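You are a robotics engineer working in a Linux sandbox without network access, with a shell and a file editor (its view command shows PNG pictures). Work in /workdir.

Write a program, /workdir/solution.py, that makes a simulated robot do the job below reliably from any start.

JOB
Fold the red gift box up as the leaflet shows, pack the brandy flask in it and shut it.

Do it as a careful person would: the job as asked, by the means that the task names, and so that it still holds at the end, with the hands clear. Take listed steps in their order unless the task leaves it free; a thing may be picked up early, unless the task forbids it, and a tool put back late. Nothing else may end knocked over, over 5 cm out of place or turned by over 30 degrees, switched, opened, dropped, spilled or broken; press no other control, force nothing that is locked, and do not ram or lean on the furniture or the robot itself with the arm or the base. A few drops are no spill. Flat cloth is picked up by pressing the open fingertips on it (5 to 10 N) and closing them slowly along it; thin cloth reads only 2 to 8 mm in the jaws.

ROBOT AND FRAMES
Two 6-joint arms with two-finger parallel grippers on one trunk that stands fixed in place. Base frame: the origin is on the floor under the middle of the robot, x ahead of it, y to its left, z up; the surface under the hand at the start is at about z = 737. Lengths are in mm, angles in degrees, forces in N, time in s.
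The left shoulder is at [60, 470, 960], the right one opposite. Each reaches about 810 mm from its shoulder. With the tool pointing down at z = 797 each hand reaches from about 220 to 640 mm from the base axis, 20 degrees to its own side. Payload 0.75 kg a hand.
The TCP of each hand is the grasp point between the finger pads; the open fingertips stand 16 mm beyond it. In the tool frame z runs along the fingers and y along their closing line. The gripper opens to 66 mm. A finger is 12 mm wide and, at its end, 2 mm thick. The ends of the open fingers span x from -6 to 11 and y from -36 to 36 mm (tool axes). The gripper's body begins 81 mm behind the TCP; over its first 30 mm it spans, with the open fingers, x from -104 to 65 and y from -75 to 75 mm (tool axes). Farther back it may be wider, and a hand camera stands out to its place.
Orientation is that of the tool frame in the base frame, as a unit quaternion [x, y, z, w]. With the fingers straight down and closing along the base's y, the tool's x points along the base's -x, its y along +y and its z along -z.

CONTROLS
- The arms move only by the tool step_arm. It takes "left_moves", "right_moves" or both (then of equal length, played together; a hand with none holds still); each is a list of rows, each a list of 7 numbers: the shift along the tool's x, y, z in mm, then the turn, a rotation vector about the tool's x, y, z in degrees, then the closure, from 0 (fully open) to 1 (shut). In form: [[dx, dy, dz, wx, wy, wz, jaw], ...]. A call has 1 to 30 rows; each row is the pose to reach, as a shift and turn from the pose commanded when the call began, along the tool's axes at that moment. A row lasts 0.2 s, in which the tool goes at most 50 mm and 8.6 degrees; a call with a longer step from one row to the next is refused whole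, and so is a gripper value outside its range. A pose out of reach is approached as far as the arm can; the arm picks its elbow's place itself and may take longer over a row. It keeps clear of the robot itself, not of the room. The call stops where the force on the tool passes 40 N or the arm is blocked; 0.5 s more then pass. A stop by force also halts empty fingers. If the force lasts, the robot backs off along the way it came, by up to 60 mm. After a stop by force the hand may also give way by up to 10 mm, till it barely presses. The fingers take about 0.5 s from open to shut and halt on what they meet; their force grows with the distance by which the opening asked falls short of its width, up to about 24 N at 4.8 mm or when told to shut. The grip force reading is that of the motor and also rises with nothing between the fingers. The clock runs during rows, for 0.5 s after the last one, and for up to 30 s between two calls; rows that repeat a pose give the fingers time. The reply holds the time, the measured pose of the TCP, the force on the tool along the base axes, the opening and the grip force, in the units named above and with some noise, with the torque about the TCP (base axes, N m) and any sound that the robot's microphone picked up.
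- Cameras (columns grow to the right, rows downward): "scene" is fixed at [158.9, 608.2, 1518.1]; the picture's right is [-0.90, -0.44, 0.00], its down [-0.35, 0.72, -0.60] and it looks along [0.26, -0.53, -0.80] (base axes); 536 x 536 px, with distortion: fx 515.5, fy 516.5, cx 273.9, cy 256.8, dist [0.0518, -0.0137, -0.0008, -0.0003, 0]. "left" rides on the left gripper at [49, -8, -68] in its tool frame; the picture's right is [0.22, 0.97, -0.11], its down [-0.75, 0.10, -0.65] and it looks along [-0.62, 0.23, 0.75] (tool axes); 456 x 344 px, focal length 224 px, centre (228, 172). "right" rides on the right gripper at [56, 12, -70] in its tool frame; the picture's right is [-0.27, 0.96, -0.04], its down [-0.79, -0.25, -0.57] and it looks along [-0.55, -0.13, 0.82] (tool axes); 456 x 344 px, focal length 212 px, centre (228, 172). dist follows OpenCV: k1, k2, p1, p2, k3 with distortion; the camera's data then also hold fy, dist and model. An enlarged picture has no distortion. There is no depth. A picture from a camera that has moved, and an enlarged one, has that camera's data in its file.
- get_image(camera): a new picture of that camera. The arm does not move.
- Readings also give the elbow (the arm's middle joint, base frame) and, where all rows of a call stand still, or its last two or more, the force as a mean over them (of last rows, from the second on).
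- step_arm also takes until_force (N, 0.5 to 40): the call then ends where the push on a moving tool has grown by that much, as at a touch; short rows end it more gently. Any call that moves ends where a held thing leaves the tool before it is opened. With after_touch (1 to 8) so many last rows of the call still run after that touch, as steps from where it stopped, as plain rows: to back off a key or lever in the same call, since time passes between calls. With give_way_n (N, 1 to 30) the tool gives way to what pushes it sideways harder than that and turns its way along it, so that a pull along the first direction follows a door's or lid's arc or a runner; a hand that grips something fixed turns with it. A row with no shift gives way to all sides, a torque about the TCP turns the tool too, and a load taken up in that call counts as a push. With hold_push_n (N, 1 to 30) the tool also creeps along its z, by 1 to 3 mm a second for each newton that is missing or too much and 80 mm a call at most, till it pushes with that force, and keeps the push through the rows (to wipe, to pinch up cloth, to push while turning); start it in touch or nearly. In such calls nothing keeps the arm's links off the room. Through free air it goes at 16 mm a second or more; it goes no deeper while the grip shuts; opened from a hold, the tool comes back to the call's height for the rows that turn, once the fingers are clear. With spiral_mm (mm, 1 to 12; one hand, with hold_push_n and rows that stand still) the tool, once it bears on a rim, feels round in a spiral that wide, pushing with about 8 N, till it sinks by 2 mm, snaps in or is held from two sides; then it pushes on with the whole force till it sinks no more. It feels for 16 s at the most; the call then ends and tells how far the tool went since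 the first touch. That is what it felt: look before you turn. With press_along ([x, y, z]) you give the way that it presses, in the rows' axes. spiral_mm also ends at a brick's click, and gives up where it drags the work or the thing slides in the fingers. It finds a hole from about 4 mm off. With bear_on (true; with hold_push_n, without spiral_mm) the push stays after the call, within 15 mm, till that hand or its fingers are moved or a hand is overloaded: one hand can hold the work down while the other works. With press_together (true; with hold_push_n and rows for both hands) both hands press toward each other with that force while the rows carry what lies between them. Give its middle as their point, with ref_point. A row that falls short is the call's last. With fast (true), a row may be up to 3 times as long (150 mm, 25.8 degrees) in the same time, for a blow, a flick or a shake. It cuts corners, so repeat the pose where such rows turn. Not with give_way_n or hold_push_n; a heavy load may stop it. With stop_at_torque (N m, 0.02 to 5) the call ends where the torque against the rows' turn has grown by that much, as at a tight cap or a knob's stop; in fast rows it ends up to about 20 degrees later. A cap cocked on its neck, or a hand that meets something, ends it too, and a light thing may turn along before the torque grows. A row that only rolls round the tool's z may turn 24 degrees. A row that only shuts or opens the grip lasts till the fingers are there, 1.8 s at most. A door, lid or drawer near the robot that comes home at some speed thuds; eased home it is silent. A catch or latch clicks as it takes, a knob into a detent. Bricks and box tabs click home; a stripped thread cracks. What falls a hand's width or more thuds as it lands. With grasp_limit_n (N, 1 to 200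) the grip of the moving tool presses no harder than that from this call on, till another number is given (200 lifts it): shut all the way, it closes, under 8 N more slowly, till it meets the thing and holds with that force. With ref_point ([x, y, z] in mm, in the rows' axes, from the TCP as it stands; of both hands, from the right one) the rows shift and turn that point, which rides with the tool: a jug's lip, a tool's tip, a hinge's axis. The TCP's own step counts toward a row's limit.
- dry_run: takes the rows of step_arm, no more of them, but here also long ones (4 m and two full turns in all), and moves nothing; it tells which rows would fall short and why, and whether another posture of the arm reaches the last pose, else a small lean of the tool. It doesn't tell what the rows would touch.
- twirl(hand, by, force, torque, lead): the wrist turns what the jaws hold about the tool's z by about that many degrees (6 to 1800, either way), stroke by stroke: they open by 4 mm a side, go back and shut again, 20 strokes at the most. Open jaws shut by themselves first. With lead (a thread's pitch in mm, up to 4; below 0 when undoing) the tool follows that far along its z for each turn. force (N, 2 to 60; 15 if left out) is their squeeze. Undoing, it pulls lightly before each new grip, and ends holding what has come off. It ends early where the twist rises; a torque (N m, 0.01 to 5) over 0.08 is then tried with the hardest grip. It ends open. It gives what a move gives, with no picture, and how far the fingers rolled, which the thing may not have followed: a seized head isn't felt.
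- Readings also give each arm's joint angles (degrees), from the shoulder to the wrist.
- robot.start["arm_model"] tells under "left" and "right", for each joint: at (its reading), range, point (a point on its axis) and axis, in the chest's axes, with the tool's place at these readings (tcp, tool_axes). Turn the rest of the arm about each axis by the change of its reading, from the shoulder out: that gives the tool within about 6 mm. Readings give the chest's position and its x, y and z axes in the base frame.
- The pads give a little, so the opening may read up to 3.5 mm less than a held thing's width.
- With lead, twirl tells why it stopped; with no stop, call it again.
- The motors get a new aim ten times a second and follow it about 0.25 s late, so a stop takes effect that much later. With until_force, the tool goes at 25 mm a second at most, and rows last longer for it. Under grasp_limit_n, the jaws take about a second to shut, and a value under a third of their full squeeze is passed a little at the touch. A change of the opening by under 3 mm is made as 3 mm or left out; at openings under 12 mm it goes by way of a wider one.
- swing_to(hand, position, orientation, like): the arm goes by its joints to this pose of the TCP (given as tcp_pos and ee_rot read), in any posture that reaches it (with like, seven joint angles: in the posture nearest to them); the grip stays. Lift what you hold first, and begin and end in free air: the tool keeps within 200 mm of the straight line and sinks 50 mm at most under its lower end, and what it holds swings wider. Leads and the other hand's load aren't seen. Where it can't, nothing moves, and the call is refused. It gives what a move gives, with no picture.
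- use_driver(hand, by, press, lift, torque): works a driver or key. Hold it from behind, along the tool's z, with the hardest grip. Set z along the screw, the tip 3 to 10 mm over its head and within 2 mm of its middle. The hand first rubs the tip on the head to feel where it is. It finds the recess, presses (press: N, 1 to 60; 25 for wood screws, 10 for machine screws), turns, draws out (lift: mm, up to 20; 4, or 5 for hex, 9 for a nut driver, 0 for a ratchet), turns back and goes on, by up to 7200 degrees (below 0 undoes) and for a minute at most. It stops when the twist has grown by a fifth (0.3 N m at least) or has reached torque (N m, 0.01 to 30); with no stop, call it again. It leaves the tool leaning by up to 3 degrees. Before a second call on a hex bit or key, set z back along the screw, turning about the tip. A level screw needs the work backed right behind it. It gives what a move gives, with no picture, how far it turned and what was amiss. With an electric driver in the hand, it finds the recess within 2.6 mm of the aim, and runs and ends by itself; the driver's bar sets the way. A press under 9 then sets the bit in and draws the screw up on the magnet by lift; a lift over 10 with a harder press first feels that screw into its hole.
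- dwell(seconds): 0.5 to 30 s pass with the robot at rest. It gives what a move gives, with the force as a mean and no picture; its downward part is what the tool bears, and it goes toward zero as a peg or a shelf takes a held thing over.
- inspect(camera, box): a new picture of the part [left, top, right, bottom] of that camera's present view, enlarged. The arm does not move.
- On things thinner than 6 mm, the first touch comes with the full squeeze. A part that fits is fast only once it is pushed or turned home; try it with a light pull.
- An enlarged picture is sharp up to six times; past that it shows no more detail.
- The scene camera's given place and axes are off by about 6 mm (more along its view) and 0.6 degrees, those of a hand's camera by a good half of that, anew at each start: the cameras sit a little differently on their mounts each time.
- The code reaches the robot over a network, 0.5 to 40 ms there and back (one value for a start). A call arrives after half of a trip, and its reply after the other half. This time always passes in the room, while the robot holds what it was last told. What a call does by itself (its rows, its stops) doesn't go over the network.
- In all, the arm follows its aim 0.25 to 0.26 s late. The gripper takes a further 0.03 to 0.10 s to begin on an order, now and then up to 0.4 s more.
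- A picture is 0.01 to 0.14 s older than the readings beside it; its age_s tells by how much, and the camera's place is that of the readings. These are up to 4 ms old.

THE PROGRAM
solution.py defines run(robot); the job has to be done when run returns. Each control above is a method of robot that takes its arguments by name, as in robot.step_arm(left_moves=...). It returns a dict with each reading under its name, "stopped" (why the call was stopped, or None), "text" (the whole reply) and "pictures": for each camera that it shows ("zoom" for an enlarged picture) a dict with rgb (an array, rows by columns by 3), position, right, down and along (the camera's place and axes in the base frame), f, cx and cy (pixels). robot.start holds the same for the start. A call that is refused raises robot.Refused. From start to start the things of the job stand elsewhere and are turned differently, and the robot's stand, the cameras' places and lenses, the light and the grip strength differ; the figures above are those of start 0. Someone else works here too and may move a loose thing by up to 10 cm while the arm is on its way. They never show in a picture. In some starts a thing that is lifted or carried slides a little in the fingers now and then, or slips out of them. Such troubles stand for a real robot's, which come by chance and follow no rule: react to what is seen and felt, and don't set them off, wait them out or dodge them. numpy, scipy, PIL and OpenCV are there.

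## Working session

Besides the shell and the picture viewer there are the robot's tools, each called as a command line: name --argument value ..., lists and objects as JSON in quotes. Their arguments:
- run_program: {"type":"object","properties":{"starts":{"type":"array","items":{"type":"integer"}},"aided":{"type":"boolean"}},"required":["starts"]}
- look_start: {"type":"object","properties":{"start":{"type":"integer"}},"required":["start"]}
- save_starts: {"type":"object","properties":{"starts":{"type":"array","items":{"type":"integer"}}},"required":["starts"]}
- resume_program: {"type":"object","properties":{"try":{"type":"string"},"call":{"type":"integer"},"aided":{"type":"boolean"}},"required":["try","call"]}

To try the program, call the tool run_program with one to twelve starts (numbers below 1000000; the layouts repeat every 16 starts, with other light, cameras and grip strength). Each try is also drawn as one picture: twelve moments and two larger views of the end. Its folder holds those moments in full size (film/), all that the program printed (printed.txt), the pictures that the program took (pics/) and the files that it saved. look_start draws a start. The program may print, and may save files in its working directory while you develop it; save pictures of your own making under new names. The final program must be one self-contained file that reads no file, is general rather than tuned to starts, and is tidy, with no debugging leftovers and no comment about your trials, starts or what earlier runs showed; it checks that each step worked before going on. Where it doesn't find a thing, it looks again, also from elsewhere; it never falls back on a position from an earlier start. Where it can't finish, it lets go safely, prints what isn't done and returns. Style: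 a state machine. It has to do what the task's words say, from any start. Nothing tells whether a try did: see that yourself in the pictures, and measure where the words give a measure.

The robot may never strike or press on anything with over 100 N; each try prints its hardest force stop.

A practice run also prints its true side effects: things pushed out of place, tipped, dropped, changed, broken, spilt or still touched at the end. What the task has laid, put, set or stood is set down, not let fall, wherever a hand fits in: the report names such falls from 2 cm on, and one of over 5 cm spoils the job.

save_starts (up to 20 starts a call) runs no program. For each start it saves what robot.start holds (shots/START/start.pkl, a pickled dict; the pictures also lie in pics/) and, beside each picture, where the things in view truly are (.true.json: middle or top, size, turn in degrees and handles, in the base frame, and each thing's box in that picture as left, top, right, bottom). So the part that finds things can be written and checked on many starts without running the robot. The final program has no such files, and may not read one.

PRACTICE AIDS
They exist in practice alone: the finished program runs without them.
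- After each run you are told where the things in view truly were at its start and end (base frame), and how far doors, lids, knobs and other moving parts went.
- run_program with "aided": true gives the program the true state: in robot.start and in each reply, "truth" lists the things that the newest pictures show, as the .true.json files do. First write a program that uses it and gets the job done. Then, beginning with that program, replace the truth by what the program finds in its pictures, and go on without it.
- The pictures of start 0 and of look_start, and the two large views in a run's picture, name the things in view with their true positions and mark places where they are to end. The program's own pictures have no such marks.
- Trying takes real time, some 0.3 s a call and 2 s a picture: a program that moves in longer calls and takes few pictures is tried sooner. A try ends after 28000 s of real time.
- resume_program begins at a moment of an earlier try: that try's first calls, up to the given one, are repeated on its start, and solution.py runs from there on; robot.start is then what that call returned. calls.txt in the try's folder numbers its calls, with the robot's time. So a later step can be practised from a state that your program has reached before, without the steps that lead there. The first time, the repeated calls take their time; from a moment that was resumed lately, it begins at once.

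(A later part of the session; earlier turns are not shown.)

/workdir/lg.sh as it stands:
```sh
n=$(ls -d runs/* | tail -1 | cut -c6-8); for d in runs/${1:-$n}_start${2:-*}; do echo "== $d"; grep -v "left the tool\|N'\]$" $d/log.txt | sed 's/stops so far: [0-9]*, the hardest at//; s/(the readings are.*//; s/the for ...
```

```bash
cd /workdir && cat src/f_fold.py
```

```text
# ---------------------------------------------------------------- folding

GRIP_X = 25.          # where along the side flaps the hands take the blank
STEEP = 18.           # the tilt at which a fingertip meets a flat flap's edge at its very bottom
SET_TIME = 6.         # how long a crease is held so that it keeps its fold


def lower_finger(axes, gap):
    """From the lower fingertip to the point between the fingertips."""
    return axes[:, 1] * np.sign(axes[2, 1]) * gap / 2


def raised(way, height):
    return way._replace(tip=way.tip + UP * height)


def backed(way, distance):
    return way._replace(tip=way.tip - way.axes[:, 2] * distance)


def between(first, second, like):
    """The point, axes and gap that put the two fingertips at these places, with axes near the given ones."""
    across = (second - first) / norm(second - first) * np.sign((second - first) @ like[:, 1])
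    flat = np.cross(across, like[:, 2])
    flat /= norm(flat)
    return (first + second) / 2, np.column_stack([flat, across, np.cross(flat, across)]), min(norm(second - first), OPEN)


def from_side(tilt):
    """The tool pointing in from its own side, with one finger over the other."""
    return tool(-90, tilt, 90)


class Folder(Looker):
    """The hands' work on the card, told for the left hand and mirrored for the right one."""

    def go(self, hand, ways, step=10):
        self.rig.go(hand, [self.box.way(hand, *way) for way in ways], step)

    def go_both(self, ways, step=10):
        self.rig.move(step, **{hand: [self.box.way(hand, *way) for way in ways] for hand in HANDS})

    def ready(self, hand, axes, gap, point=(0, 230, 130)):
        self.rig.travel(**{hand: self.box.way(hand, point, axes, gap)})

    def withdraw(self, hand, *shifts, gap=None):
        """Stop pushing, then back away by each shift in turn."""
        aim = self.rig.aim(hand)
        self.rig.unsettle(hand)
        tips = self.rig.now(hand).tip + np.cumsum([(0, 0, 0), *shifts], 0) @ self.box.side_axes(hand).T
        self.rig.go(hand, [Way(tip, aim.axes, aim.gap if gap is None else gap) for tip in tips], 15)

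    def lower_tip(self, hand):
        now = self.rig.now(hand)
        return self.box.local(hand, now.tip - lower_finger(now.axes, now.gap))

    def pinch(self, hand, *gaps):
        self.rig.grip(hand, *gaps, 0, 0)
        if not .7 < self.rig.gap(hand) < 9:
            raise Trouble(f'the card is not flat between the fingers of the {hand} hand')

    def press_down(self, hand, spot):
        """Pin the flat blank with both fingertips, braced against the other hand."""
        self.rig.travel(**{hand: backed(raised(spot, 50), 70)})
        self.rig.go(hand, [raised(spot, 11)], 15)
        self.rig.go(hand, [spot._replace(push=self.box.side_axes(hand) @ push) for push in ((0, 0, 0), (0, 0, -15), (0, -4, -15))], 4)

    def spatula(self, reach, height, tilt=55, inward=0., upward=0.):
        """The open hand with its lower fingertip `reach` beyond the crease of the flat inner wall."""
        l, _, h = self.box.halves
        axes = from_side(tilt)
        return [GRIP_X, l + h + 4 + reach, height] + lower_finger(axes, OPEN), axes, OPEN, (0, -inward, upward)

    def flap_grip(self, angle, gap=0., lift=0.):
        """The hand on the inner wall of a side flap that is bent up by the angle."""
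        l, _, h = self.box.halves
        axes = from_side(90 - angle)
        point = [GRIP_X, l + (h + 4) * cos(angle / 5) + 16 * cos(angle),
                 CARD / 2 + (h + 4) * sin(angle / 5) + 16 * sin(angle) + lift]
        return point + lower_finger(axes, max(gap - CARD, 0)), axes, gap

    def rolled_grip(self, roll, height):
        l, _, h = self.box.halves
        return (GRIP_X, l + h + 20, height), ry(roll) @ from_side(90), 0

    def touch_flap(self, hand):
        """Set the lower fingertip on the table and slide it up to the side flap's edge; tell the table's height."""
        edge = self.box.size[2]
        self.go(hand, [self.spatula(edge + 11, 8, STEEP)], 12)
        self.rig.settle(hand)
        self.go(hand, [self.spatula(edge + 9, 1, STEEP, 0, -down) for down in (0, 5)], 3)
        table = self.lower_tip(hand)[2]
        self.go(hand, [self.spatula(edge + beyond, 1, STEEP, inward, -down) for beyond, inward, down in ((7, 0, 2), (1, 2, 2), (0, 4, 5))], 3)
        return table

    def scoop(self, hand):
        """Bend a flat side flap up by its edge until it keeps enough of a set for the lower finger to slide under it."""
        l, _, edge = self.box.halves

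        def arc(angle, along, across=0., radius=edge):
            return self.spatula(radius * cos(angle), 2 + radius * sin(angle), STEEP,
                                along * cos(angle) + across * sin(angle), across * cos(angle) - along * sin(angle))

        for bend in (34, 42, 50, 50, None):
            table = self.touch_flap(hand)
            self.go(hand, [self.spatula(edge - tilt / 50, 2, tilt, 6, -5) for tilt in np.linspace(STEEP, 50, 13)], 3)
            _, y, z = self.lower_tip(hand)
            if y < l + 2 * edge - 2 and z < table + 2.8:
                return
            self.go(hand, [self.spatula(edge + 4, 6, 40)], 6)
            if bend:
                self.touch_flap(hand)
                self.go(hand, [arc(a, 7, min(2, a / 8)) for a in np.linspace(0, bend, 9)] + [arc(bend, 7, 2)] * 8, 4)
                self.go(hand, [arc(bend, 0), arc(bend, 0, 0, edge + 10)], 6)
        raise Trouble(f'the {hand} hand did not get under the side flap')

    def pinch_flap(self, hand):
        edge = self.box.size[2]
        point, axes, gap, _ = self.spatula(edge + 10, 100)
        self.ready(hand, axes, gap, point)
        self.scoop(hand)
        self.go(hand, [self.spatula(edge - 12, 4.5), self.spatula(18, 7, 52), self.flap_grip(42, OPEN)], 4)
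        self.go(hand, [self.flap_grip(42, gap) for gap in (50, 35, 20, 8, 0)])
        self.pinch(hand)

    def flap_release(self):
        edge = self.box.size[2]
        return ([self.flap_grip(42, gap) for gap in (12, 25, 40, 55, OPEN)]
                + [self.spatula(25, 5, 48), self.spatula(edge + 15, 5, 48), self.spatula(edge + 25, 80, 48)])

    def slide_blank(self, hand, places):
        self.rig.go(hand, [place.way(hand, *self.flap_grip(42, lift=6)) for place in places], 12)
        self.box = places[-1]
        self.go(hand, [self.flap_grip(42)] + self.flap_release())

    def roll_blank(self):
        """With a side flap in each hand, roll the blank so that the table folds its long walls."""
        def roll(*stages):
            self.go_both([self.rolled_grip(*stage) for stage in stages], 12)

        self.go_both([self.flap_grip(42 * (1 - t), lift=100 * t) for t in np.linspace(.1, 1, 10)], 12)
        roll((0, 100), (-20, 100), (-45, 100), (-60, 88), (-70, 82), (-80, 76))
        self.rig.wait(SET_TIME)
        roll((-75, 110), (-45, 110), (0, 100), (30, 118), (60, 118), (90, 118), (120, 118), (150, 100), (180, 92))
        self.rig.wait(SET_TIME + 2)

    def lay_blank(self, place):
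        """Roll the blank back from wherever it is, lay it at the place and let it go."""
        axes = self.rig.now('left').axes @ from_side(90).T
        roll = wrap(atan2(axes[0, 2], axes[0, 0]) - 50) + 50
        stages = [stage for stage in ((150, 100), (120, 118), (60, 118)) if stage[0] < roll] + [(0, 100)]
        self.go_both([self.rolled_grip(*stage) for stage in stages], 12)
        self.box = place
        self.go_both([self.flap_grip(42 * (1 - t), lift=100 * t) for t in np.linspace(1, 0, 11)], 12)
        self.go_both(self.flap_release())

    def wall_grip(self, angle, height, press=0., inset=54.):
        """The hand shut on the front wall, which stands at the angle."""
        l, w, _ = self.box.halves
        lean = ry(angle - 90)
        return [-w, l - inset, 0] + lean @ [0, 0, height], lean @ tool(-90, 30, 180), 0, (0, 0, -press)

    def take_front_wall(self, hand, place):
        """Pinch the front wall, set it upright and draw the box by it to the place."""
        h, angle = self.box.size[2], np.clip(self.box.angles['front'], 40, 90)
        point, axes, _, _ = self.wall_grip(max(angle, 85), 4 + (h - 32) * sin(angle))
        point = point + [-.35 * h * cos(angle), 0, 0]
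        gap, swerve = (OPEN, -10) if 'front' in self.loose else (36, 0)
        self.ready(hand, axes, gap, point + [0, 130, 130])
        self.go(hand, [(point + away, axes, gap) for away in ([0, 30, 75], [swerve, 0, 35], 0)], 15)
        self.rig.grip(hand, *np.arange(gap - 11, 12, -10), 0, 0)
        height = self.lower_tip(hand)[2] + 3
        upright = self.wall_grip(90, height)
        self.go(hand, [upright], 5)
        if self.rig.gap(hand) > 4:
            self.go(hand, [self.wall_grip(95, height - 3, 6), self.wall_grip(115, height - 1, 8), upright], 3)
        self.pinch(hand)
        self.box = place.folded({'front': 90})
        self.go(hand, [upright], 6)

    def bear_on_front_wall(self, hand, press):
        """Press the box down by its pinched front wall, without drawing it along."""
        inset = self.box.halves[0] - self.box.local(hand, self.rig.aim(hand).tip)[1]
        self.go(hand, [self.wall_grip(91, self.lower_tip(hand)[2] - 2.5, push, inset) for push in (3, press)])

    def leave_front_wall(self, hand, gap):
        self.withdraw(hand)
        self.rig.grip(hand, 12, 20, gap, gap)
        self.withdraw(hand, (0, gap / 2, 50), (-25, 100, 70))

    def wipe_ear(self, hand, end):
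        """Fold the front (end -1) or back (end 1) ear far in, so that it springs back to a right angle."""
        l, w, _ = self.box.halves
        axes, lean = tool(-97 if end < 0 else -73, 50, 90), cos(self.box.angles['front' if end < 0 else 'back'])

        def at(angle, push=0., away=(0, 0, 0)):
            inward, outward = 32 * sin(angle) - 7 * cos(angle), 32 * cos(angle) + 3 * sin(angle)
            point = np.add([w - inward, l - 3.1 + outward, 16 + lean * max(inward, 0)], away)
            return point * [end, 1, 1], axes, 0, (-end * push * cos(angle), -push * sin(angle), 0)

        overhang = 6 + 36 * lean
        self.ready(hand, axes, 0)
        self.go(hand, [at(-22, 0, (overhang, 50, 40)), at(-22, 0, (overhang, 0, 0))], 15)
        self.go(hand, [at(a, 1.2) for a in np.linspace(-10, 145 if end < 0 else 160, 17)], 6)
        self.rig.wait(SET_TIME)
        self.go(hand, [at(a) for a in range(150, 59, -15)] + [at(60, 0, (0, 70, 70))], 8)

    def on_lid(self, lid, point):
        """A point given as (behind the lid, Y, from the lid's hinge), with the lid at that angle."""
        _, w, h = self.box.halves
        return [w, 0, h + CARD / 2] + ry(-lid) @ point

    def on_tuck(self, lid, tuck, point):
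        return self.on_lid(lid, [0, 0, self.box.size[1] - 2.7] + ry(-tuck) @ point)

    def tuck_grip(self, lid, tuck, gap=0., push=0., out=0.):
        axes = ry(-lid - tuck) @ tool(-90, 65, 0)
        point = self.on_tuck(lid, tuck, [0, self.box.halves[0] - 34, 22])
        return point - out * axes[:, 2], axes, gap, ry(-lid) @ [push, 0, 0]

    def fold_tuck(self, hand):
        """Take the tuck by its corner, bend the lid back out of the flask's way and roll the tuck over."""
        start = self.box.angles['lid'], self.box.angles['tuck']
        point, axes, gap, _ = self.tuck_grip(*start, 45, out=100)
        self.ready(hand, axes, gap, point)
        self.go(hand, [self.tuck_grip(*start, gap)])
        self.pinch(hand, 30, 15)
        self.go(hand, [self.tuck_grip(*angles, push=3.5) for angles in np.linspace(start, (-60, 72), 7)[1:]]
                + [self.tuck_grip(-60, a, push=4) for a in (90, 107, 124)], 6)
        self.rig.wait(SET_TIME)
        self.go(hand, [self.tuck_grip(-60, 100, push=2), self.tuck_grip(-50, 80, push=1), self.tuck_grip(-35, 72)], 6)
        self.rig.grip(hand, 12, 16, 16)
        self.go(hand, [self.tuck_grip(-35, 72, 16, out=100)])

    def twist_wing(self, hand):
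        """Pinch a wing and turn it round its crease, which puts no load on the lid's hinge."""
        l, lid = self.box.halves[0], self.box.angles['lid']

        def at(angle, gap=0., out=0.):
            axes = ry(-lid) @ rz(angle) @ tool(-90, 56, 180)
            return self.on_lid(lid, [0, l - 10.8, 52] + rz(angle) @ [0, 19, 0]) - out * axes[:, 2], axes, gap

        start = self.box.angles[hand + ' wing']
        point, axes, gap = at(0, 40, 100)
        self.ready(hand, axes, gap, point)
        self.go(hand, [at(start, 40, 60), at(start, 40)])
        self.pinch(hand, 30, 15)
        self.go(hand, [at(a) for a in np.linspace(start, 104, 14)])
        self.rig.wait(SET_TIME)
        self.go(hand, [at(a) for a in (90, 75, 58)])
        self.rig.grip(hand, 12, 16, 16)
        self.go(hand, [at(58, 16, 60), at(30, 16, 60), at(0, 16, 60)])

    def wing_guides(self, lid, out=0., inward=0.):
        """Both hands on the wings.  The left hand's spare finger is behind the lid, the right one's on the tuck."""
        l, w, h = self.box.halves
        behind, above = ry(-lid) @ tool(-120, 70, 0), ry(-lid) @ tool(-90, 56, 90) @ ry(.3 * lid)
        fork = self.on_lid(lid, [-9, l - 20 + out, 1.4 * w - lid / 8])
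        prong = self.on_lid(lid, [7 - .6 * h, l - 31, 2 * w - 21 + lid / 20]) - 1.3 * out * above[:, 2]
        return {'left': self.box.way('left', fork, behind, 28, ry(-lid) @ [0, -inward, 0]),
                'right': self.box.way('right', prong, above, 50, ry(-lid) @ [0, -inward, -inward])}

    def tip_lid(self, step, *stages):
        self.rig.move(step, **{hand: [self.wing_guides(*stage)[hand] for stage in stages] for hand in HANDS})
        self.rig.settle(*HANDS)

    def guide_wings(self):
        """Press both wings in and tip the lid forward until they are between the side walls; the box may slide meanwhile."""
        start = min(self.box.angles['lid'], 20)
        self.rig.travel(**self.wing_guides(start, 85))
        self.tip_lid(10, (start, 35))
        self.glance()
        self.tip_lid(3, (start, 20), (start + 2, 10, .8), (start + 6, 0, 1.6))
        for lid in (-5, 20, 38, 54):
            if lid > start + 10:
                self.glance({'lid': max(lid - 22, start), 'left wing': 100, 'right wing': 100})
                self.tip_lid(3, *((a, 0, 1.6) for a in np.linspace(max(lid - 22, start), lid, 4)[1:]))
        self.glance({'lid': 54})

    def set_lid(self):
        """With one fingertip on the left wall, bend the lid on until it stays far enough forward to keep the wings in."""
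        l, w, h = self.box.halves

        def planted(lid, press=7.):
            lower = np.r_[self.on_lid(62, [-21, l - 8, 1.4 * w - 7])[:2], h + 6]
            upper = self.on_lid(lid, [3, l - 25, 1.4 * w - 7])
            return self.box.way('left', *between(lower, upper, ry(-60) @ tool(-120, 70, 0)), (0, 0, -press))

        self.rig.unsettle(*HANDS)
        self.rig.move(3, left=[planted(61, 0), planted(64), planted(70), planted(77)],
                      right=[self.wing_guides(56, out)['right'] for out in (5, 10, 24, 45)])
        self.withdraw('right', (0, 40, 30))
        self.rig.settle('left')
        self.rig.wait(SET_TIME)
        self.withdraw('left', (8, 3, 16))
        self.withdraw('left', (4, 20, 14), (3, 55, 40), gap=36)

    def backstop(self, away=(0, 0, 0), press=0.):
        return np.add([self.box.halves[1] + 1, 15, 2], away), tool(-115, 49, 90), 0, (0, 0, -press)

    def back_up(self, hand):
        """Stand the closed fingers behind the middle of the back wall, so that the box cannot slide away."""
        point, axes, gap, _ = self.backstop((20, self.box.halves[0] + 50, 70))
        self.ready(hand, axes, gap, point)
        self.go(hand, [self.backstop((16, 10, 14))], 15)
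        self.rig.settle(hand)
        self.go(hand, [self.backstop((8, 0, 5)), self.backstop((0, 0, 3)), self.backstop(press=9)], 3)

    def lid_fork(self, front, rear, push):
        """The hand over the lid, given by its two fingertips."""
        across = rear - front
        axes = ry(-atan2(across[2], across[0])) @ tool(-90, 15, 180)
        return (front + rear) / 2 + [0, -10, 0] - 6 * axes[:, 0], axes, norm(across), push

    def astride(self, lid, along=0., down=0., out=0., depth=1.):
        """One fingertip on the tuck and one on the lid, pushing along the lid and down on it."""
        _, width, h = self.box.size
        tips = self.on_tuck(lid, 116, [1.5, 0, depth * (h - 20)]), self.on_lid(lid, [2.5, 0, width + 24 - 1.35 * h])
        return self.lid_fork(*(tips + ry(-lid) @ [out / 10, 0, out]), ry(-lid) @ [-down, 0, -along])

    def insert_tuck(self, hand):
        """Slide the fork over the fold between lid and tuck, and carry it down until the tuck is behind the front wall."""
        start, astride = self.box.angles['lid'], self.astride
        self.go(hand, [astride(start, out=60)], 15)
        self.rig.settle(hand)
        self.go(hand, [astride(start, out=24), astride(start, 3, out=16), astride(start, 4.5)], 3)
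        for lid in (58, 64, 70, 76):
            self.rig.settle(hand)
            self.go(hand, [astride(lid - 5, 4, 2.2), astride(lid, 4, 2.2)], 5)
        self.rig.unsettle(hand)
        self.go(hand, [astride(76, 1, 2.5), astride(78, 1, 2.5, depth=.25)], 2)

    def press_lid(self, hand):
        def pressing(lid, push, above=0.):
            rear = self.on_lid(lid, [2.5 + above, 0, self.box.size[1] - self.box.size[2] + 16.3])
            return self.lid_fork(rear + [-50, 0, 4], rear, (0, 0, -push))

        if self.lower_tip(hand)[2] > 120:
            self.go(hand, [pressing(80, 0, 45)])
        self.go(hand, [pressing(80, 3)], 3)
        self.go(hand, [pressing(90, 5), pressing(90, 10)], 3)
        self.rig.wait(SET_TIME)
        self.withdraw(hand, (-5, 10, 40), (0, 120, 60))

    def fork(self, inner, outer, push=(0, 0)):
        """The hand over a side wall, leaning away from the lid, given by its fingertips as (beyond the wall, height)."""
        l, w, _ = self.box.halves
        inner, outer = np.array(inner, float), np.array(outer, float)
        across, middle = outer - inner, (outer + inner) / 2
        tilt = atan2(-across[1], across[0])
        axes = ry(-29 + .62 * tilt) @ tool(-90, tilt, 90)
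        return (45 - w - tilt / 6, l + middle[0], middle[1]), axes, norm(across), (0, *push)

    def spade(self, y, z, push=(0, 0), gap=OPEN):
        """The hand at a side flap, given by its lower fingertip as (beyond the wall, height)."""
        axes = tool(-90 + min(10, z / 3), 55, 90)
        return [-18, self.box.halves[0] + y, z] + lower_finger(axes, gap), axes, gap, (0, *push)

    def under_side(self, angle, radius, gap=OPEN):
        return self.spade(radius * cos(angle) + 2 * sin(angle), 2 + radius * sin(angle), (-2.7 * sin(angle), 2.7 * cos(angle)), gap)

    def kink_side(self, hand):
        """Stand the side flap up, then fold it like a knee so that the crease at the wall's top keeps a deep set."""
        h, at = self.box.size[2], self.spade

        def edge(y, z, push):
            return at(y * h - 17, h + z, push, 40)

        point, axes, gap, _ = at(2 * h + 20, 90)
        self.ready(hand, axes, gap, point)
        self.go(hand, [at(2 * h + 16, 14)], 15)
        self.go(hand, [at(2 * h + 10, 3), at(2 * h, 3), at(2 * h - 12, 7, (0, 2)), at(38, 7, (0, 2))]
                + [self.under_side(a, 32) for a in (15, 30, 45, 60)], 5)
        self.go(hand, [at(18, h + 5, (-2, 0)), at(0, h + 28, (-2, 0)), at(-30, h + 22, (-2, -1)), at(-h, h + 14, (-1, -2)),
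                       edge(-1.04, 15, (-1, -2)), edge(-.45, 21, (0, -2)), edge(0, 20, (.5, -2.5)), edge(.45, 11, (1, -3)),
                       edge(.55, -2, (1, -4)), edge(.27, -13, (1.5, -5))], 5)
        self.rig.wait(SET_TIME)
        self.go(hand, [edge(.3, 13, (0, 0)), at(0, 2 * h), at(2 * h, 2 * h)], 8)

    def raise_side(self, hand):
        """Lift the kinked flap from outside, the upper fingertip on its inner wall and the lower one under its outer wall."""
        h = self.box.size[2]
        gap, start = .85 * h, max(self.box.angles[hand + ' outer'] - 15, 5)
        low = 2 + (h - 14) * sin(start)
        point, axes, _, _ = self.spade(2 * h, 2 * h, gap=gap)
        self.ready(hand, axes, gap, point)
        self.go(hand, [self.spade(2 * h, low + 12, gap=gap)], 12)
        self.go(hand, [self.spade(1.4 * h, low + 6, gap=gap), self.spade(h + 8, low + 2, (-2, -1), gap),
                       self.spade(h - 6, low + 2, (-2.5, -1), gap)], 4)
        self.go(hand, [self.under_side(a, h - 14, gap) for a in np.linspace(start + 20, 75, 4)]
                + [self.spade(3, h - 10, (-2.5, 0), gap)], 4)

    def straddle_side(self, hand):
        """Come down over a side wall that stands but is not latched."""
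        h = self.box.size[2]
        point, axes, gap, _ = self.fork((-35, h + 16), (11, h - 10))
        self.ready(hand, axes, gap, np.add(point, (-10, 50, 80)))
        self.go(hand, [(point, axes, gap)])

    def roll_side(self, hand):
        """Roll the inner wall over the ears, the outer finger keeping the outer wall upright."""
        h = self.box.size[2]
        self.go(hand, [self.fork((-33, h + 12), (3, h - 10), (-2, 0))], 5)
        self.go(hand, [self.fork((-33, h + 2), (5, h - 14), (0, -2)), self.fork((-33, h - 15), (5, h - 25), (1, -3)),
                       self.fork((-30, h - 31), (5, h - 33), (1, -3))], 5)

    def clamp(self, sway=0., press=0., gap=.01, lift=0.):
        """The hand round a rolled side wall."""
        height = self.box.size[2] - 33 + lift
        return self.fork((sway - 3 - gap / 2, height), (sway - 3 + gap / 2, height), (0, -press))

    def knead_side(self, hand):
        """Rock the double wall in a firm grip, which draws the ears home."""
        self.rig.grip(hand, 12, 12, 16, 16, 20, 20, 26, 26, 0, 0, 0, 0)
        self.go(hand, [self.clamp(sway, 20) for sway in (8, -8, 8, -8, 0)] + [self.clamp()], 5)

    def stroke_side(self, hand):
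        """Slide down the double wall in a light grip, which takes the inner wall along."""
        light = 2.5 * CARD
        self.rig.grip(hand, 12, 12, 16, 16)
        self.go(hand, [self.clamp(gap=16, lift=11)], 5)
        self.rig.grip(hand, light, light, light)
        self.go(hand, [self.clamp(0, 10, light), self.clamp(0, 0, light)], 3)

    def latch_side(self, hand):
        """Work the double wall until its tab drops into the slot."""
        self.rig.grip(hand, 30, 24, 18, *[12] * 10, 0, 0, 0)
        self.go(hand, [self.clamp(0, 3)], 3)
        for _ in range(8):
            self.knead_side(hand)
            if self.rig.gap(hand) < 13:
                self.stroke_side(hand)
            if 'click' in self.rig.heard or not 5 < self.rig.gap(hand) < 30:
                break
        self.rig.grip(hand, 12, 12, 16, 16, 20, 20, *[self.rig.gap(hand) + 21] * 2)
        self.withdraw(hand, (-15, 0, 50), (-10, 30, 30))

    def press_home(self, hand):
        l, _, h = self.box.halves
        axes = ry(-8) @ tool(-90, 3, 0)
        self.ready(hand, axes, 40, (-20, l + 70, h + 90))
        self.go(hand, [((-8, l - 6, h + 15), axes, 40)], 15)
        self.rig.settle(hand)
        self.go(hand, [((-8, l - 6, h + 5), axes, 40), ((-8, l - 6, h + 5), axes, 40, (0, 0, -21))], 4)
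        self.withdraw(hand, (0, 0, 25), (-10, 70, 60))
```

```bash
cd /workdir && cat src/e_look.py src/b_model.py
```

```text
# ---------------------------------------------------------------- looking

WHOLE_TABLE = np.array([425, 25, TABLE_Z]) + BLOCK_GRID * [275, 425, 0]
RESTING = {'left': np.array([25., -15, 105, 0, 90, 0]), 'right': np.array([15., -15, 105, 0, 90, 0])}
# heading, tilt, roll and distance of the camera's line of sight
TABLE_STATIONS = ((0, 15, 0, 400), (-90, 15, 0, 400))
BLANK_STATIONS = ((-90, 5, -40, 330), (-100, 30, 0, 240), (-80, 50, 0, 340), (-110, 50, 50, 320), (-60, 35, 60, 300),
                  (-90, 5, 90, 220), (-90, 30, 90, 380), (-90, 55, 100, 350), (-100, 50, 180, 320), (-70, 25, 160, 260))
BOX_STATIONS = (((-78, 42, 0, 380), (-60, 42, 0, 400), (-60, 55, 30, 480), (-78, 25, 0, 400)),
                ((-60, 42, 0, 420), (-78, 42, 0, 420), (-60, 55, 30, 480), (-78, 25, 0, 400)),
                ((-95, 50, 0, 400), (-60, 55, 30, 480), (-78, 25, 0, 400)))


class Looker:
    """Keeps what is believed about the things on the table up to date."""

    def __init__(self, robot):
        self.rig = Rig(robot)
        self.eyes = {camera: Eye(camera, robot.start, self.rig.arms.get(camera)) for camera in (*HANDS, 'scene')}
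        self.first_views = [self.view(camera, robot.start['pictures'][camera]) for camera in self.eyes]
        self.box = self.flask = self.leaflet = self.table = None
        self.loose = [crease for crease in CREASES if crease.endswith(('outer', 'inner'))]

    def view(self, camera, picture):
        """A picture just taken, without the parts that the arms hide."""
        view = self.eyes[camera].view(picture, self.rig.joints(camera) if camera in HANDS else None)
        for hand in HANDS:
            view.hide(self.rig.bulk(hand)[-10 if hand == camera else 0:])
        return view

    def picture(self, camera, points=None):
        """A new view; given some points, it is enlarged on them."""
        box = None if points is None else self.eyes[camera].frame(self.rig.joints(camera) if camera in HANDS else None, points)
        if box is None:
            return self.view(camera, self.rig.call('get_image', camera=camera)['pictures'][camera])
        return self.view(camera, self.rig.call('inspect', camera=camera, box=box)['pictures']['zoom'])

    def viewpoint(self, hand, target, heading, tilt, roll, distance):
        """A pose from which the hand's camera sees the target past the fingers, kept over the near part of the table."""
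        side = SIDE[hand]
        spot = target * [1, side, 1] - distance * tool(heading, tilt, 0)[:, 2]
        spot = np.clip(spot, [260, -20, TABLE_Z + 200], [380, 420, TABLE_Z + 400]) * [1, side, 1]
        eye = self.eyes[hand]
        axes = tool(side * heading, tilt, side * roll)
        axes = Rotation.align_vectors([target - spot], [axes @ eye.sight])[0].as_matrix() @ axes
        return Way(spot + axes @ (TCP_TO_TIP - eye.mount[0]), axes, OPEN)

    def rest(self, *hands):
        self.rig.travel(**{hand: Way(*self.rig.arms[hand].pose(RESTING[hand]), OPEN) for hand in hands})

    def tour(self, hand):
        """Pictures of the blank and the table from many postures of one arm."""
        middle = self.box.origin + rz(self.box.yaw) @ [40, 0, 0]
        own_side = np.array([380., 230. * SIDE[hand], TABLE_Z])
        views = []
        for target, stations in ((own_side, TABLE_STATIONS), (middle, BLANK_STATIONS)):
            for station in stations:
                way = self.viewpoint(hand, target, *station)
                if self.rig.arms[hand].ease(way) > 0:
                    self.rig.travel(**{hand: way})
                    self.rig.wait(.5)
                    views.append(self.picture(hand))
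                    if len(views) % 4 == 1:
                        views.append(self.picture('scene', middle + BLOCK_GRID * [230, 230, 0]))
        self.rest(hand)
        return views

    def survey(self):
        """Find everything on the table, and the robot's own errors with it."""
        for hand in HANDS:
            self.rig.swing(hand, RESTING[hand])
        views = [self.picture('scene', WHOLE_TABLE)]
        self.box = find_blank(views + self.first_views) or find_blank(self.look_round())
        if self.box is None:
            raise Trouble('the flat box was not found')
        views += self.tour('left') + self.tour('right')
        self.box, misses = calibrate(views, self.eyes, self.box)
        for camera, eye in self.eyes.items():
            if sum(view.eye is eye and np.sum(np.abs(miss) < 1) > 40 for view, miss in misses.items()) < (5 if eye.arm else 1):
                raise Trouble(f'the pictures of the {camera} camera do not agree')
        z = self.box.origin[2]
        self.flask, self.leaflet = find_flask(views, z), find_leaflet(views, z)
        self.table = find_table(views, self.box, self.leaflet)

    def look_round(self):
        """Pictures of the whole table from both hands."""
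        views = []
        for hand in HANDS:
            for x, y in ((300, 250), (550, 250), (550, 0), (300, 0)):
                self.face(hand, np.array([x, y * SIDE[hand], TABLE_Z]), (-60, 30, 0, 400), (-90, 30, 0, 400))
                views.append(self.picture(hand))
            self.rest(hand)
        return views

    def face(self, hand, target, *stations):
        """Turn the hand's camera on the target from the first station that is within easy reach."""
        ways = [self.viewpoint(hand, target, *station) for station in stations]
        self.rig.travel(**{hand: max(ways, key=lambda way: min(self.rig.arms[hand].ease(way), 5))})
        self.rig.wait(.5)

    def measure(self, views, expected):
        """The box as the views show it, or None if it does not fit them."""
        for unsure, strictness in ((expected, 6), (self.loose, 1.2)):
            box = measure_box(views, self.box.folded(expected), self.loose, unsure)
            seen, missed = agreement(views, box)
            if seen > 40 + strictness * missed:
                return box
        return None

    def glance(self, expected=(), cameras=(*HANDS, 'scene')):
        """Measure the box with the arms where they are; the creases named should now stand at about those angles."""
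        points = self.box.folded(expected).rim().points
        box = self.measure([self.picture(camera, points) for camera in cameras], dict(expected))
        self.box = box or self.box.folded(expected)
        return box is not None

    def look(self, hand, expected=()):
        """Turn a free hand's camera on the box and measure it; if it does not fit, search for it from other sides."""
        for stations in BOX_STATIONS:
            self.face(hand, self.box.origin + self.box.side_axes(hand) @ [20, 20, self.box.angles['back'] / 2], *stations)
            if self.glance(expected, (hand, 'scene')):
                return
            self.box = search_box([self.picture(hand), self.picture('scene', WHOLE_TABLE)], self.box)
            expected = {crease: self.box.angles[crease] for crease in (*self.loose, *dict(expected))}
        raise Trouble('the box was not recognised')

    def glance_at_flask(self, hand):
        """Measure the flask's place finely from where the hand is; it is None if it is not about there."""
        self.rig.wait(.5)
        self.flask = find_flask([self.picture(hand)], self.box.origin[2], self.flask)

    def look_at_flask(self, hand):
        """Find the flask again from above, however it may have been turned."""
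        self.face(hand, self.flask.origin, (-90, 5, 0, 300), (-60, 15, 0, 300), (-90, 30, 0, 340))
        views, z = [self.picture(hand)], self.box.origin[2]
        rough = find_flask(views, z)
        self.flask = rough and find_flask(views, z, rough)

# ---------------------------------------------------------------- the box

CARD = 3.
USUAL_SIZE = (185., 102., 50.)
Panel = namedtuple('Panel', 'parent hinge outward outline')


@lru_cache(16)
def cut_net(length, width, height):
    """The panels of the flat blank, parents first, with outlines in the box frame."""
    l, w = length / 2, width / 2
    wall_end, ear, wall_top = l - 3.1, w - 4.2, w + height
    outer, top, inner = l + height, l + height + 6.7, l + 2 * height + 4
    lid, lid_end, wing, tuck_end = width - 2.7, l - 10.8, height - 9.8, l - 15.8
    tuck = wall_top + lid + height - 6
    ear_outline = [(w + 3.8, wall_end), (w + 3.8, wall_end + ear - 3.5), (w + 7.8, wall_end + ear),
                   (w + .63 * height, wall_end + ear), (wall_top - 3.4, wall_end + ear / 2),
                   (wall_top - 1.8, wall_end)]
    wing_shape = ((0, 0), (.012, .16), (.047, .35), (.11, .51), (.195, .68), (.42, 1), (.755, 1))
    wing_outline = [(wall_top + 3.3 + a * lid, lid_end + b * wing) for a, b in wing_shape]
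    wing_outline.append((wall_top + lid - 6.5, lid_end))
    tuck_outline = [(wall_top + lid, tuck_end)]
    tuck_outline += [(tuck - 22 + 22 * sin(a), tuck_end - 22 + 22 * cos(a)) for a in (0, 30, 60, 90)]
    front_outline = [(11 - wall_top, 2), (7.5 - wall_top, 8), (-wall_top, 11.5), (-wall_top, wall_end),
                     (-w, wall_end)]

    def whole(half):
        return half + [(x, -y) for x, y in half[::-1]]

    net = {'base': Panel(None, None, None, whole([(-w, l), (w, l)])),
           'front': Panel('base', (-w, 0), (-1, 0), whole(front_outline)),
           'back': Panel('base', (w, 0), (1, 0), whole([(w, wall_end), (wall_top, wall_end)])),
           'lid': Panel('back', (wall_top, 0), (1, 0), whole([(wall_top, lid_end), (wall_top + lid, lid_end)])),
           'tuck': Panel('lid', (wall_top + lid, 0), (1, 0), whole(tuck_outline))}
    for hand, s in SIDE.items():
        for name, parent, hinge, outline in (
                ('front ear', 'front', wall_end, [(-x, y) for x, y in ear_outline]),
                ('back ear', 'back', wall_end, ear_outline),
                ('wing', 'lid', lid_end, wing_outline),
                ('outer', 'base', l, [(w, l), (w + 1.6, l + 6), (w + 1.6, outer), (-w - 1.6, outer),
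                                      (-w - 1.6, l + 6), (-w, l)]),
                ('top', hand + ' outer', outer, [(w - 2.4, outer), (w - 2.4, top), (2.4 - w, top), (2.4 - w, outer)]),
                ('inner', hand + ' top', top, [(w - 2.4, top), (w - 5.8, inner), (5.8 - w, inner), (2.4 - w, top)])):
            net[f'{hand} {name}'] = Panel(parent, (0, s * hinge), (0, s), [(x, s * y) for x, y in outline])
    return net


def fold_net(net, angles):
    """For each panel, the turn and shift that take its flat outline to its folded place."""
    places = {}
    for name, panel in net.items():
        if panel.parent is None:
            places[name] = np.eye(3), UP * CARD / 2
            continue
        axes, shift = places[panel.parent]
        angle = angles[name]
        fold = ry(-angle * panel.outward[0]) if panel.outward[0] else rx(angle * panel.outward[1])
        hinge = np.array([*panel.hinge, 0.])
        places[name] = axes @ fold, shift + axes @ (hinge - fold @ hinge)
    return places


@lru_cache(16)
def net_bounds(*size):
    """For each panel, the lines that bound it: inside is where (x, y, 1) times each of them is negative."""
    net = cut_net(*size)
    lines = np.tile([0., 0., -1.], (len(net), 10, 1))
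    for panel_lines, panel in zip(lines, net.values()):
        hull = ConvexHull(panel.outline).equations
        panel_lines[:len(hull)] = hull
    return lines


def on_blank(size, x, y):
    points = np.stack([x, y, np.ones_like(x)], -1)
    return np.any([(points @ lines.T).max(-1) <= 0 for lines in net_bounds(*size)], 0)


@lru_cache(16)
def net_rim(*size):
    """Points all round each flat panel: its number, the point, the outward direction and whether the card is cut there."""
    rows = []
    for number, (panel, usual) in enumerate(zip(cut_net(*size).values(), cut_net(*USUAL_SIZE).values())):
        corners = np.array(panel.outline)
        sides = np.roll(corners, -1, 0) - corners
        winding = np.sign(np.sum(corners[:, 0] * sides[:, 1] - corners[:, 1] * sides[:, 0]))
        for corner, side, count in zip(corners, sides, norm(np.roll(usual.outline, -1, 0) - usual.outline) // 7):
            outward = winding * side[::-1] * [1, -1] / norm(side)
            rows += [(number, *(corner + side * (i + .5) / count), 0, *outward, 0) for i in range(int(count))]
    numbers, points, outward = np.split(np.array(rows), [1, 4], 1)
    return np.int32(numbers[:, 0]), points, outward, ~on_blank(size, *(points + outward).T[:2])


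CREASES = tuple(cut_net(*USUAL_SIZE))[1:]
Rim = namedtuple('Rim', 'panels points outward normals cut')
Way = namedtuple('Way', 'tip axes gap push', defaults=(np.zeros(3),))


class Box:
    """What is believed about the box: its place, its size and the angle of each crease."""

    def __init__(self, origin, yaw, size, angles=()):
        self.origin = np.array(origin, float)
        self.yaw = float(yaw)
        self.size = np.array(size, float)
        self.angles = dict.fromkeys(CREASES, 0.) | dict(angles)

    def moved(self, x, y, yaw):
        return Box([x, y, self.origin[2]], yaw, self.size, self.angles)

    def folded(self, angles):
        return Box(self.origin, self.yaw, self.size, self.angles | dict(angles))

    @property
    def halves(self):
        """Half the length, half the width and the height."""
        return self.size * [.5, .5, 1]

    def kink(self, hand):
        """The angle between the outer and the inner wall of a side flap."""
        return self.angles[hand + ' top'] + self.angles[hand + ' inner']

    def flap_lift(self, hand):
        """How high the end of a side flap stands off the table."""
        outer, top, inner = (self.angles[f'{hand} {crease}'] for crease in ('outer', 'top', 'inner'))
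        return self.size[2] * (sin(outer) + sin(outer + top + inner))

    def places(self):
        """The axes and the origin of each folded panel in the base frame."""
        axes, shifts = zip(*fold_net(cut_net(*self.size), self.angles).values())
        return rz(self.yaw) @ np.array(axes), self.origin + np.array(shifts) @ rz(self.yaw).T

    def rim(self):
        panels, points, outward, cut = net_rim(*self.size)
        axes, shifts = (part[panels] for part in self.places())
        return Rim(panels, np.einsum('nij,nj->ni', axes, points) + shifts,
                   np.einsum('nij,nj->ni', axes, outward), axes[:, :, 2], cut)

    def hits(self, eye, points, own):
        """How far from the eye the ray to each point first meets a panel other than its own."""
        axes, shifts = self.places()
        starts = (eye - shifts)[:, None] @ axes
        rays = (points - eye) / norm(points - eye)[:, None] @ axes
        lengths = -starts[..., 2] / (rays[..., 2] + 1e-9)
        spots = starts + rays * lengths[..., None] + UP
        met = ((spots @ net_bounds(*self.size).transpose(0, 2, 1)).max(2) < 0) & (lengths > 0)
        return np.where(met & (np.arange(len(axes))[:, None] != own), lengths, np.inf).min(0)

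    def side_axes(self, hand):
        """The box's axes, mirrored so that Y points to that hand's side."""
        return rz(self.yaw) * [1, SIDE[hand], 1]

    def way(self, hand, point, axes, gap, push=(0, 0, 0)):
        """A waypoint from the terms of the left hand, mirrored for the right one."""
        side = self.side_axes(hand)
        return Way(self.origin + side @ point, side @ axes * [1, SIDE[hand], 1], gap, side @ push)

    def local(self, hand, point):
        return (point - self.origin) @ self.side_axes(hand)
```

```bash
cd /workdir && cat runs/080_start207/printed.txt; ls runs/080_start207; ls runs/080_start207/pics | wc -l; grep -n "inspect\|get_image" runs/080_start207/calls.txt | cut -c1-90 | sed -n 30,75p; cat sh.py; cat t19.py; cat t21.py
```

```text
fold the side walls: the right side wall did not click home
fold the side walls: the right side wall did not click home
fold the side walls: the right side wall did not click home
fold the side walls: the right side wall did not click home
fold the side walls: the right side wall did not click home
fold the side walls: the right side wall did not click home
fold the side walls: the right side wall did not click home
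fold the side walls: the right side wall did not click home
Not done: fold the side walls, fold the tuck, fold the left wing, fold the right wing, pack the flask, guide the wings in, shut the lid
calls.txt
film
film.png
pics
printed.txt
solution.py
226
82:82 147.0 s inspect
86:86 162.5 s get_image
91:91 173.5 s get_image
106:106 207.0 s inspect
107:107 207.1 s inspect
153:153 297.9 s inspect
154:154 297.9 s inspect
160:160 311.9 s inspect
161:161 312.0 s inspect
194:194 412.2 s inspect
195:195 412.3 s inspect
198:198 415.6 s inspect
199:199 415.7 s inspect
210:210 446.5 s inspect
211:211 446.6 s inspect
219:219 475.4 s inspect
220:220 475.5 s inspect
229:229 509.1 s inspect
230:230 509.2 s inspect
237:237 521.3 s inspect
238:238 521.4 s inspect
249:249 554.2 s inspect
250:250 554.3 s inspect
258:258 582.5 s inspect
259:259 582.5 s inspect
268:268 615.6 s inspect
269:269 615.6 s inspect
280:280 656.8 s inspect
281:281 656.8 s inspect
361:361 858.2 s inspect
362:362 858.2 s inspect
366:366 872.8 s inspect
367:367 872.8 s inspect
378:378 898.5 s inspect
379:379 898.6 s inspect
389:389 938.0 s inspect
390:390 938.1 s inspect
413:413 992.7 s inspect
414:414 992.7 s inspect
429:429 1022.9 s inspect
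430:430 1022.9 s inspect
441:441 1049.2 s inspect
442:442 1049.2 s inspect
521:521 1245.0 s inspect
522:522 1245.0 s inspect
526:526 1258.2 s inspect
"""python sh.py RUN_startN:i,j,k ... -> tiles of sheet.png in dbg/m.png"""
import cv2,sys,numpy as np
T=[]
for a in sys.argv[1:]:
    d,k=a.split(':'); im=cv2.imread(f'runs/{d}/sheet.png'); S=[im[y:y+320,x:x+320] for y in range(0,len(im),320) for x in range(0,1600,320)]; S=[s for s in S if s.any()]
    T+=[S[int(i)] for i in k.split(',')]
n=min(len(T),4); T+=[T[0]*0]*(-len(T)%n); cv2.imwrite('dbg/m.png',np.vstack([np.hstack(T[i:i+n]) for i in range(0,len(T),n)]))
"""python t19.py RUN_startN:LOOK:CAM ...: picture | matches of the true box | matches of the fit"""
from lib import *
ims=[]
def show(v,b):
    o=draw(v); m=match_box(v,b,4); r=b.rim(); n,l,*_=visible_rim(v,b,r)
    for k,u in zip(n,v.project(r.points[n]+l)): cv2.circle(o,tuple(int(x) for x in u.round()),1,(0,255,0) if k in m.numbers else (255,0,0),-1)
    return o
for a in sys.argv[1:]:
    d,i,c=a.split(':'); state,V,hands,prior,(ex,loose),t,fresh=list(looks(d))[int(i)]; hide(V,hands); v=V[int(c)]
    b=measure_box(V,prior,loose,ex); print(agreement(V,t),agreement(V,b),{ab(k):(round(b.angles[k]),round(t.angles[k])) for k in loose})
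    ims+=[show(v,t)[:440],show(v,b)[:440]]
mont(ims,4,440)
"""agreement of true fits and of wrong fits"""
from lib import *
rng=np.random.default_rng(0)
for d in sys.argv[1:]:
  R=[];Wr=[]
  for i,(state,V,hands,prior,(ex,loose),t,fresh) in enumerate(looks(d)):
    if t is None: continue
    hide(V,hands)
    b=measure_box(V,prior,loose,ex); g=agreement(V,b); e=np.r_[b.origin[:2]-t.origin[:2],b.yaw-t.yaw]
    bad=[f"{ab(k)}:{b.angles[k]:.0f}/{v:.0f}" for k,v in t.angles.items() if abs(v-b.angles[k])>(12 if 'inner' in k or 'ear' in k else 6) and k in fresh and k in loose]
    R.append(f"{g[0]:.0f}/{g[1]:.0f}"+('*' if g[0]<=40+2*g[1] else '')+(f"[{i} {e} {' '.join(bad)}]" if bad or np.abs(e).max()>3.5 else ''))
    if i%4==0:
      p=prior.moved(*(np.r_[prior.origin[:2],prior.yaw]+[40,-45,15])); b=measure_box(V,p,loose,ex); g=agreement(V,b)
      if norm(b.origin-t.origin)>8: Wr.append(f"{g[0]:.0f}/{g[1]:.0f}")
  print(d,*R); print(' wrong',*Wr)
```

```bash
cd /workdir && bash lg.sh 081 202 | cut -c1-400 | head -40; grep -n "look" runs/081_start202/full.txt | cut -c1-260 | tail -32
```

```text
== runs/081_start202
#0 things; box [321. 101. 733.] 42 [178. 105.  47.] flask (array([ 330., -268.]), 30) leaf [545.   0.] -3 edge 210
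#84 table; #102 table; #103 blank;    look0 NO FIT
#119 blank; #163 walls; #204 ears; #241 ears;    look13 err [171  16] [-0.  1. -1.] lbe:91/87
   look14 err [182  17] [-0.  1. -1.] lbe:92/87
#291 walls;   TEXT 318 ['heard: click']
   look16 err [147  11] [-0.  2. -0.] lbe:93/87
#332 walls;   TEXT 372 ['heard: click']
#393 tuck;   TROUBLE 410 ['crease_tuck', 'require'] the tuck crease stands at 3 degrees
#422 tuck; 
21:   look0 NO FIT
22:   look1 err [219  28] [-1.  1. -1.]
27:   look2 err [153  29] [-1.  0. -0.]
59:   look3 err [209   6] [-1.  1. -1.]
64:   look4 err [177   2] [-1.  1.  0.]
93:   look5 err [181  12] [-2.  0. -1.]
95:   look6 err [203  12] [-2.  1. -1.]
105:   look7 err [158  18] [-0.  1. -1.]
111:   look8 err [159  19] [-0.  1. -0.]
118:   look9 err [159  23] [-0.  1. -1.]
123:   look10 err [193  24] [-1.  1. -1.]
132:   look11 err [165  13] [-0.  0. -1.]
138:   look12 err [175  14] [-0.  1. -1.]
145:   look13 err [171  16] [-0.  1. -1.] lbe:91/87
152:   look14 err [182  17] [-0.  1. -1.] lbe:92/87
162:   look15 err [211  22] [-0.  2. -1.]
181:   look16 err [147  11] [-0.  2. -0.] lbe:93/87
193:   look17 err [242   8] [-1.  1. -0.]
202:   look18 err [167   3] [ 0.  1. -0.]
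210:   look19 err [172   3] [-0.  0. -0.]
229:   look20 err [133   3] [ 0. -1. -0.]
239:   look21 err [135   2] [ 1.  0. -1.]
248:   look22 err [127  27] [ 0. -0.  0.]
253:   look23 err [204  27] [ 0.  0. -0.]
```

```bash
cd /workdir && sed -n 232,275p runs/081_start202/full.txt | cut -c1-230; sed -n 250,285p runs/080_start207/calls.txt | cut -c1-100; ls runs/080_start207/pics | sed -n '100,130p' | tr '\n' ' '
```

```text
388 press_home+5 [-0 1 0] t0 l -8,84,64 g40 F11 r -54,33,20 g2 F10
389 press_home+5 [-0 1 0] t0 l -6,83,63 g40 F9 r -54,33,20 g2 F10
390 press_home+5 [-0 1 0] t0 l -9,84,61 g40 F11 r -54,33,20 g2 F11
391 press_home+6 li=84 lt=95 [ 1 -0 -1] t0 l -7,82,55 g39 F22 r -54,33,20 g2 F9
392 withdraw+5 [ 1 -0 -1] t0 l -17,150,139 g40 F10 r -54,33,20 g2 F12
#393 fold the tuck
394 bear_on_front_wall+3 [1 3 0] t0 l -17,151,139 g40 F10 r -53,31,20 g2 F18
   look21 err [135   2] [ 1.  0. -1.]
399 ready+1 [-1 -0 1] t0 l 41,146,213 g45 F8 r -54,33,20 g2 F17
400 fold_tuck+5 [-1 -0 1] t0 l 46,56,172 g45 F10 r -54,33,20 g2 F17
401 pinch+1 tuck=4 [ 0 -0 1] t0 l 47,55,172 g2 F10 r -54,33,20 g2 F18
402 fold_tuck+7 lid=-56 tuck=123 [-1 -0 1] t0 l 126,56,111 g2 F8 r -54,33,20 g2 F17
403 fold_tuck+9 [-1 -0 1] t0 l 125,56,110 g2 F8 r -54,33,20 g2 F16
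404 fold_tuck+10 lid=-35 tuck=73 [-1 1 1] t0 l 101,57,148 g2 F10 r -54,33,20 g2 F17
405 fold_tuck+11 [-1 1 1] t0 l 97,54,149 g16 F9 r -54,33,20 g2 F16
406 fold_tuck+12 [-1 1 1] t0 l 73,144,184 g16 F10 r -54,33,20 g2 F16
   look22 err [127  27] [ 0. -0.  0.]
  TROUBLE 410 ['crease_tuck', 'require'] the tuck crease stands at 3 degrees
413 withdraw+5 [-0 0 -0] t0 r -55,33,20 g2 F4
414 lift_off+3 [-1 0 -0] t0 r -54,33,21 g18 F5
415 lift_off+7 [-1 0 -0] t0 r -54,80,166 g18 F5
   look23 err [204  27] [ 0.  0. -0.]
#422 fold the tuck
250 554.3 s inspect
251 558.0 s step_arm
252 561.3 s step_arm
253 565.7 s step_arm
254 572.2 s dwell
255 577.6 s step_arm
256 581.4 s step_arm
257 582.5 s dwell
258 582.5 s inspect
259 582.5 s inspect
260 585.0 s step_arm
261 588.5 s step_arm
262 591.9 s step_arm
263 598.3 s step_arm
264 604.8 s dwell
265 610.6 s step_arm
266 614.5 s step_arm
267 615.5 s dwell
268 615.6 s inspect
269 615.6 s inspect
270 618.1 s step_arm
271 622.0 s step_arm
272 623.8 s step_arm
273 629.1 s step_arm
274 635.7 s step_arm
275 640.2 s step_arm
276 646.8 s dwell
277 651.7 s step_arm
278 655.7 s step_arm
279 656.7 s dwell
280 656.8 s inspect
281 656.8 s inspect
282 661.2 s step_arm
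283 663.2 s step_arm
284 666.5 s step_arm
285 670.1 s step_arm
230_zoom.png 231_zoom.json 231_zoom.png 235_zoom.json 235_zoom.png 236_zoom.json 236_zoom.png 248_zoom.json 248_zoom.png 249_zoom.json 249_zoom.png 258_zoom.json 258_zoom.png 259_zoom.json 259_zoom.png 269_zoom.json 269_zoom.png 270_zoom.json 270_zoom.png 278_zoom.json 278_zoom.png 279_zoom.json 279_zoom.png 291_zoom.json 291_zoom.png 292_zoom.json 292_zoom.png 301_zoom.json 301_zoom.png 302_zoom.json 302_zoom.png 
```

```bash
cd /workdir && python t19.py 081_start202:22:0 081_start202:22:1; ls runs/080_start207/pics | grep png | tr '\n' ' '
```

```text
[144  42] [123  29] {'lid': (-36, -32), 'tuck': (-6, 72), 'lw': (3, 1), 'rw': (2, 0)}
[144  42] [123  29] {'lid': (-36, -32), 'tuck': (-6, 72), 'lw': (3, 1), 'rw': (2, 0)}
000_left.png 000_right.png 000_scene.png 003_zoom.png 008_left.png 009_zoom.png 015_left.png 018_left.png 022_left.png 023_zoom.png 026_left.png 030_left.png 034_left.png 035_zoom.png 038_left.png 042_left.png 046_left.png 047_zoom.png 051_left.png 056_right.png 057_zoom.png 063_right.png 070_right.png 077_right.png 078_zoom.png 082_right.png 085_right.png 089_right.png 090_zoom.png 093_right.png 097_right.png 100_right.png 101_zoom.png 1069_zoom.png 1070_zoom.png 1074_zoom.png 1075_zoom.png 107_right.png 1087_zoom.png 1088_zoom.png 113_right.png 1168_zoom.png 1169_zoom.png 131_zoom.png 132_zoom.png 184_zoom.png 185_zoom.png 192_zoom.png 193_zoom.png 230_zoom.png 231_zoom.png 235_zoom.png 236_zoom.png 248_zoom.png 249_zoom.png 258_zoom.png 259_zoom.png 269_zoom.png 270_zoom.png 278_zoom.png 279_zoom.png 291_zoom.png 292_zoom.png 301_zoom.png 302_zoom.png 312_zoom.png 313_zoom.png 325_zoom.png 326_zoom.png 411_zoom.png 412_zoom.png 416_zoom.png 417_zoom.png 429_zoom.png 430_zoom.png 441_zoom.png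 442_zoom.png 466_zoom.png 467_zoom.png 482_zoom.png 483_zoom.png 495_zoom.png 496_zoom.png 578_zoom.png 579_zoom.png 583_zoom.png 584_zoom.png 595_zoom.png 596_zoom.png 678_zoom.png 679_zoom.png 683_zoom.png 684_zoom.png 696_zoom.png 697_zoom.png 778_zoom.png 779_zoom.png 783_zoom.png 784_zoom.png 795_zoom.png 796_zoom.png 877_zoom.png 878_zoom.png 882_zoom.png 883_zoom.png 895_zoom.png 896_zoom.png 973_zoom.png 974_zoom.png 979_zoom.png 980_zoom.png 991_zoom.png 992_zoom.png 
```

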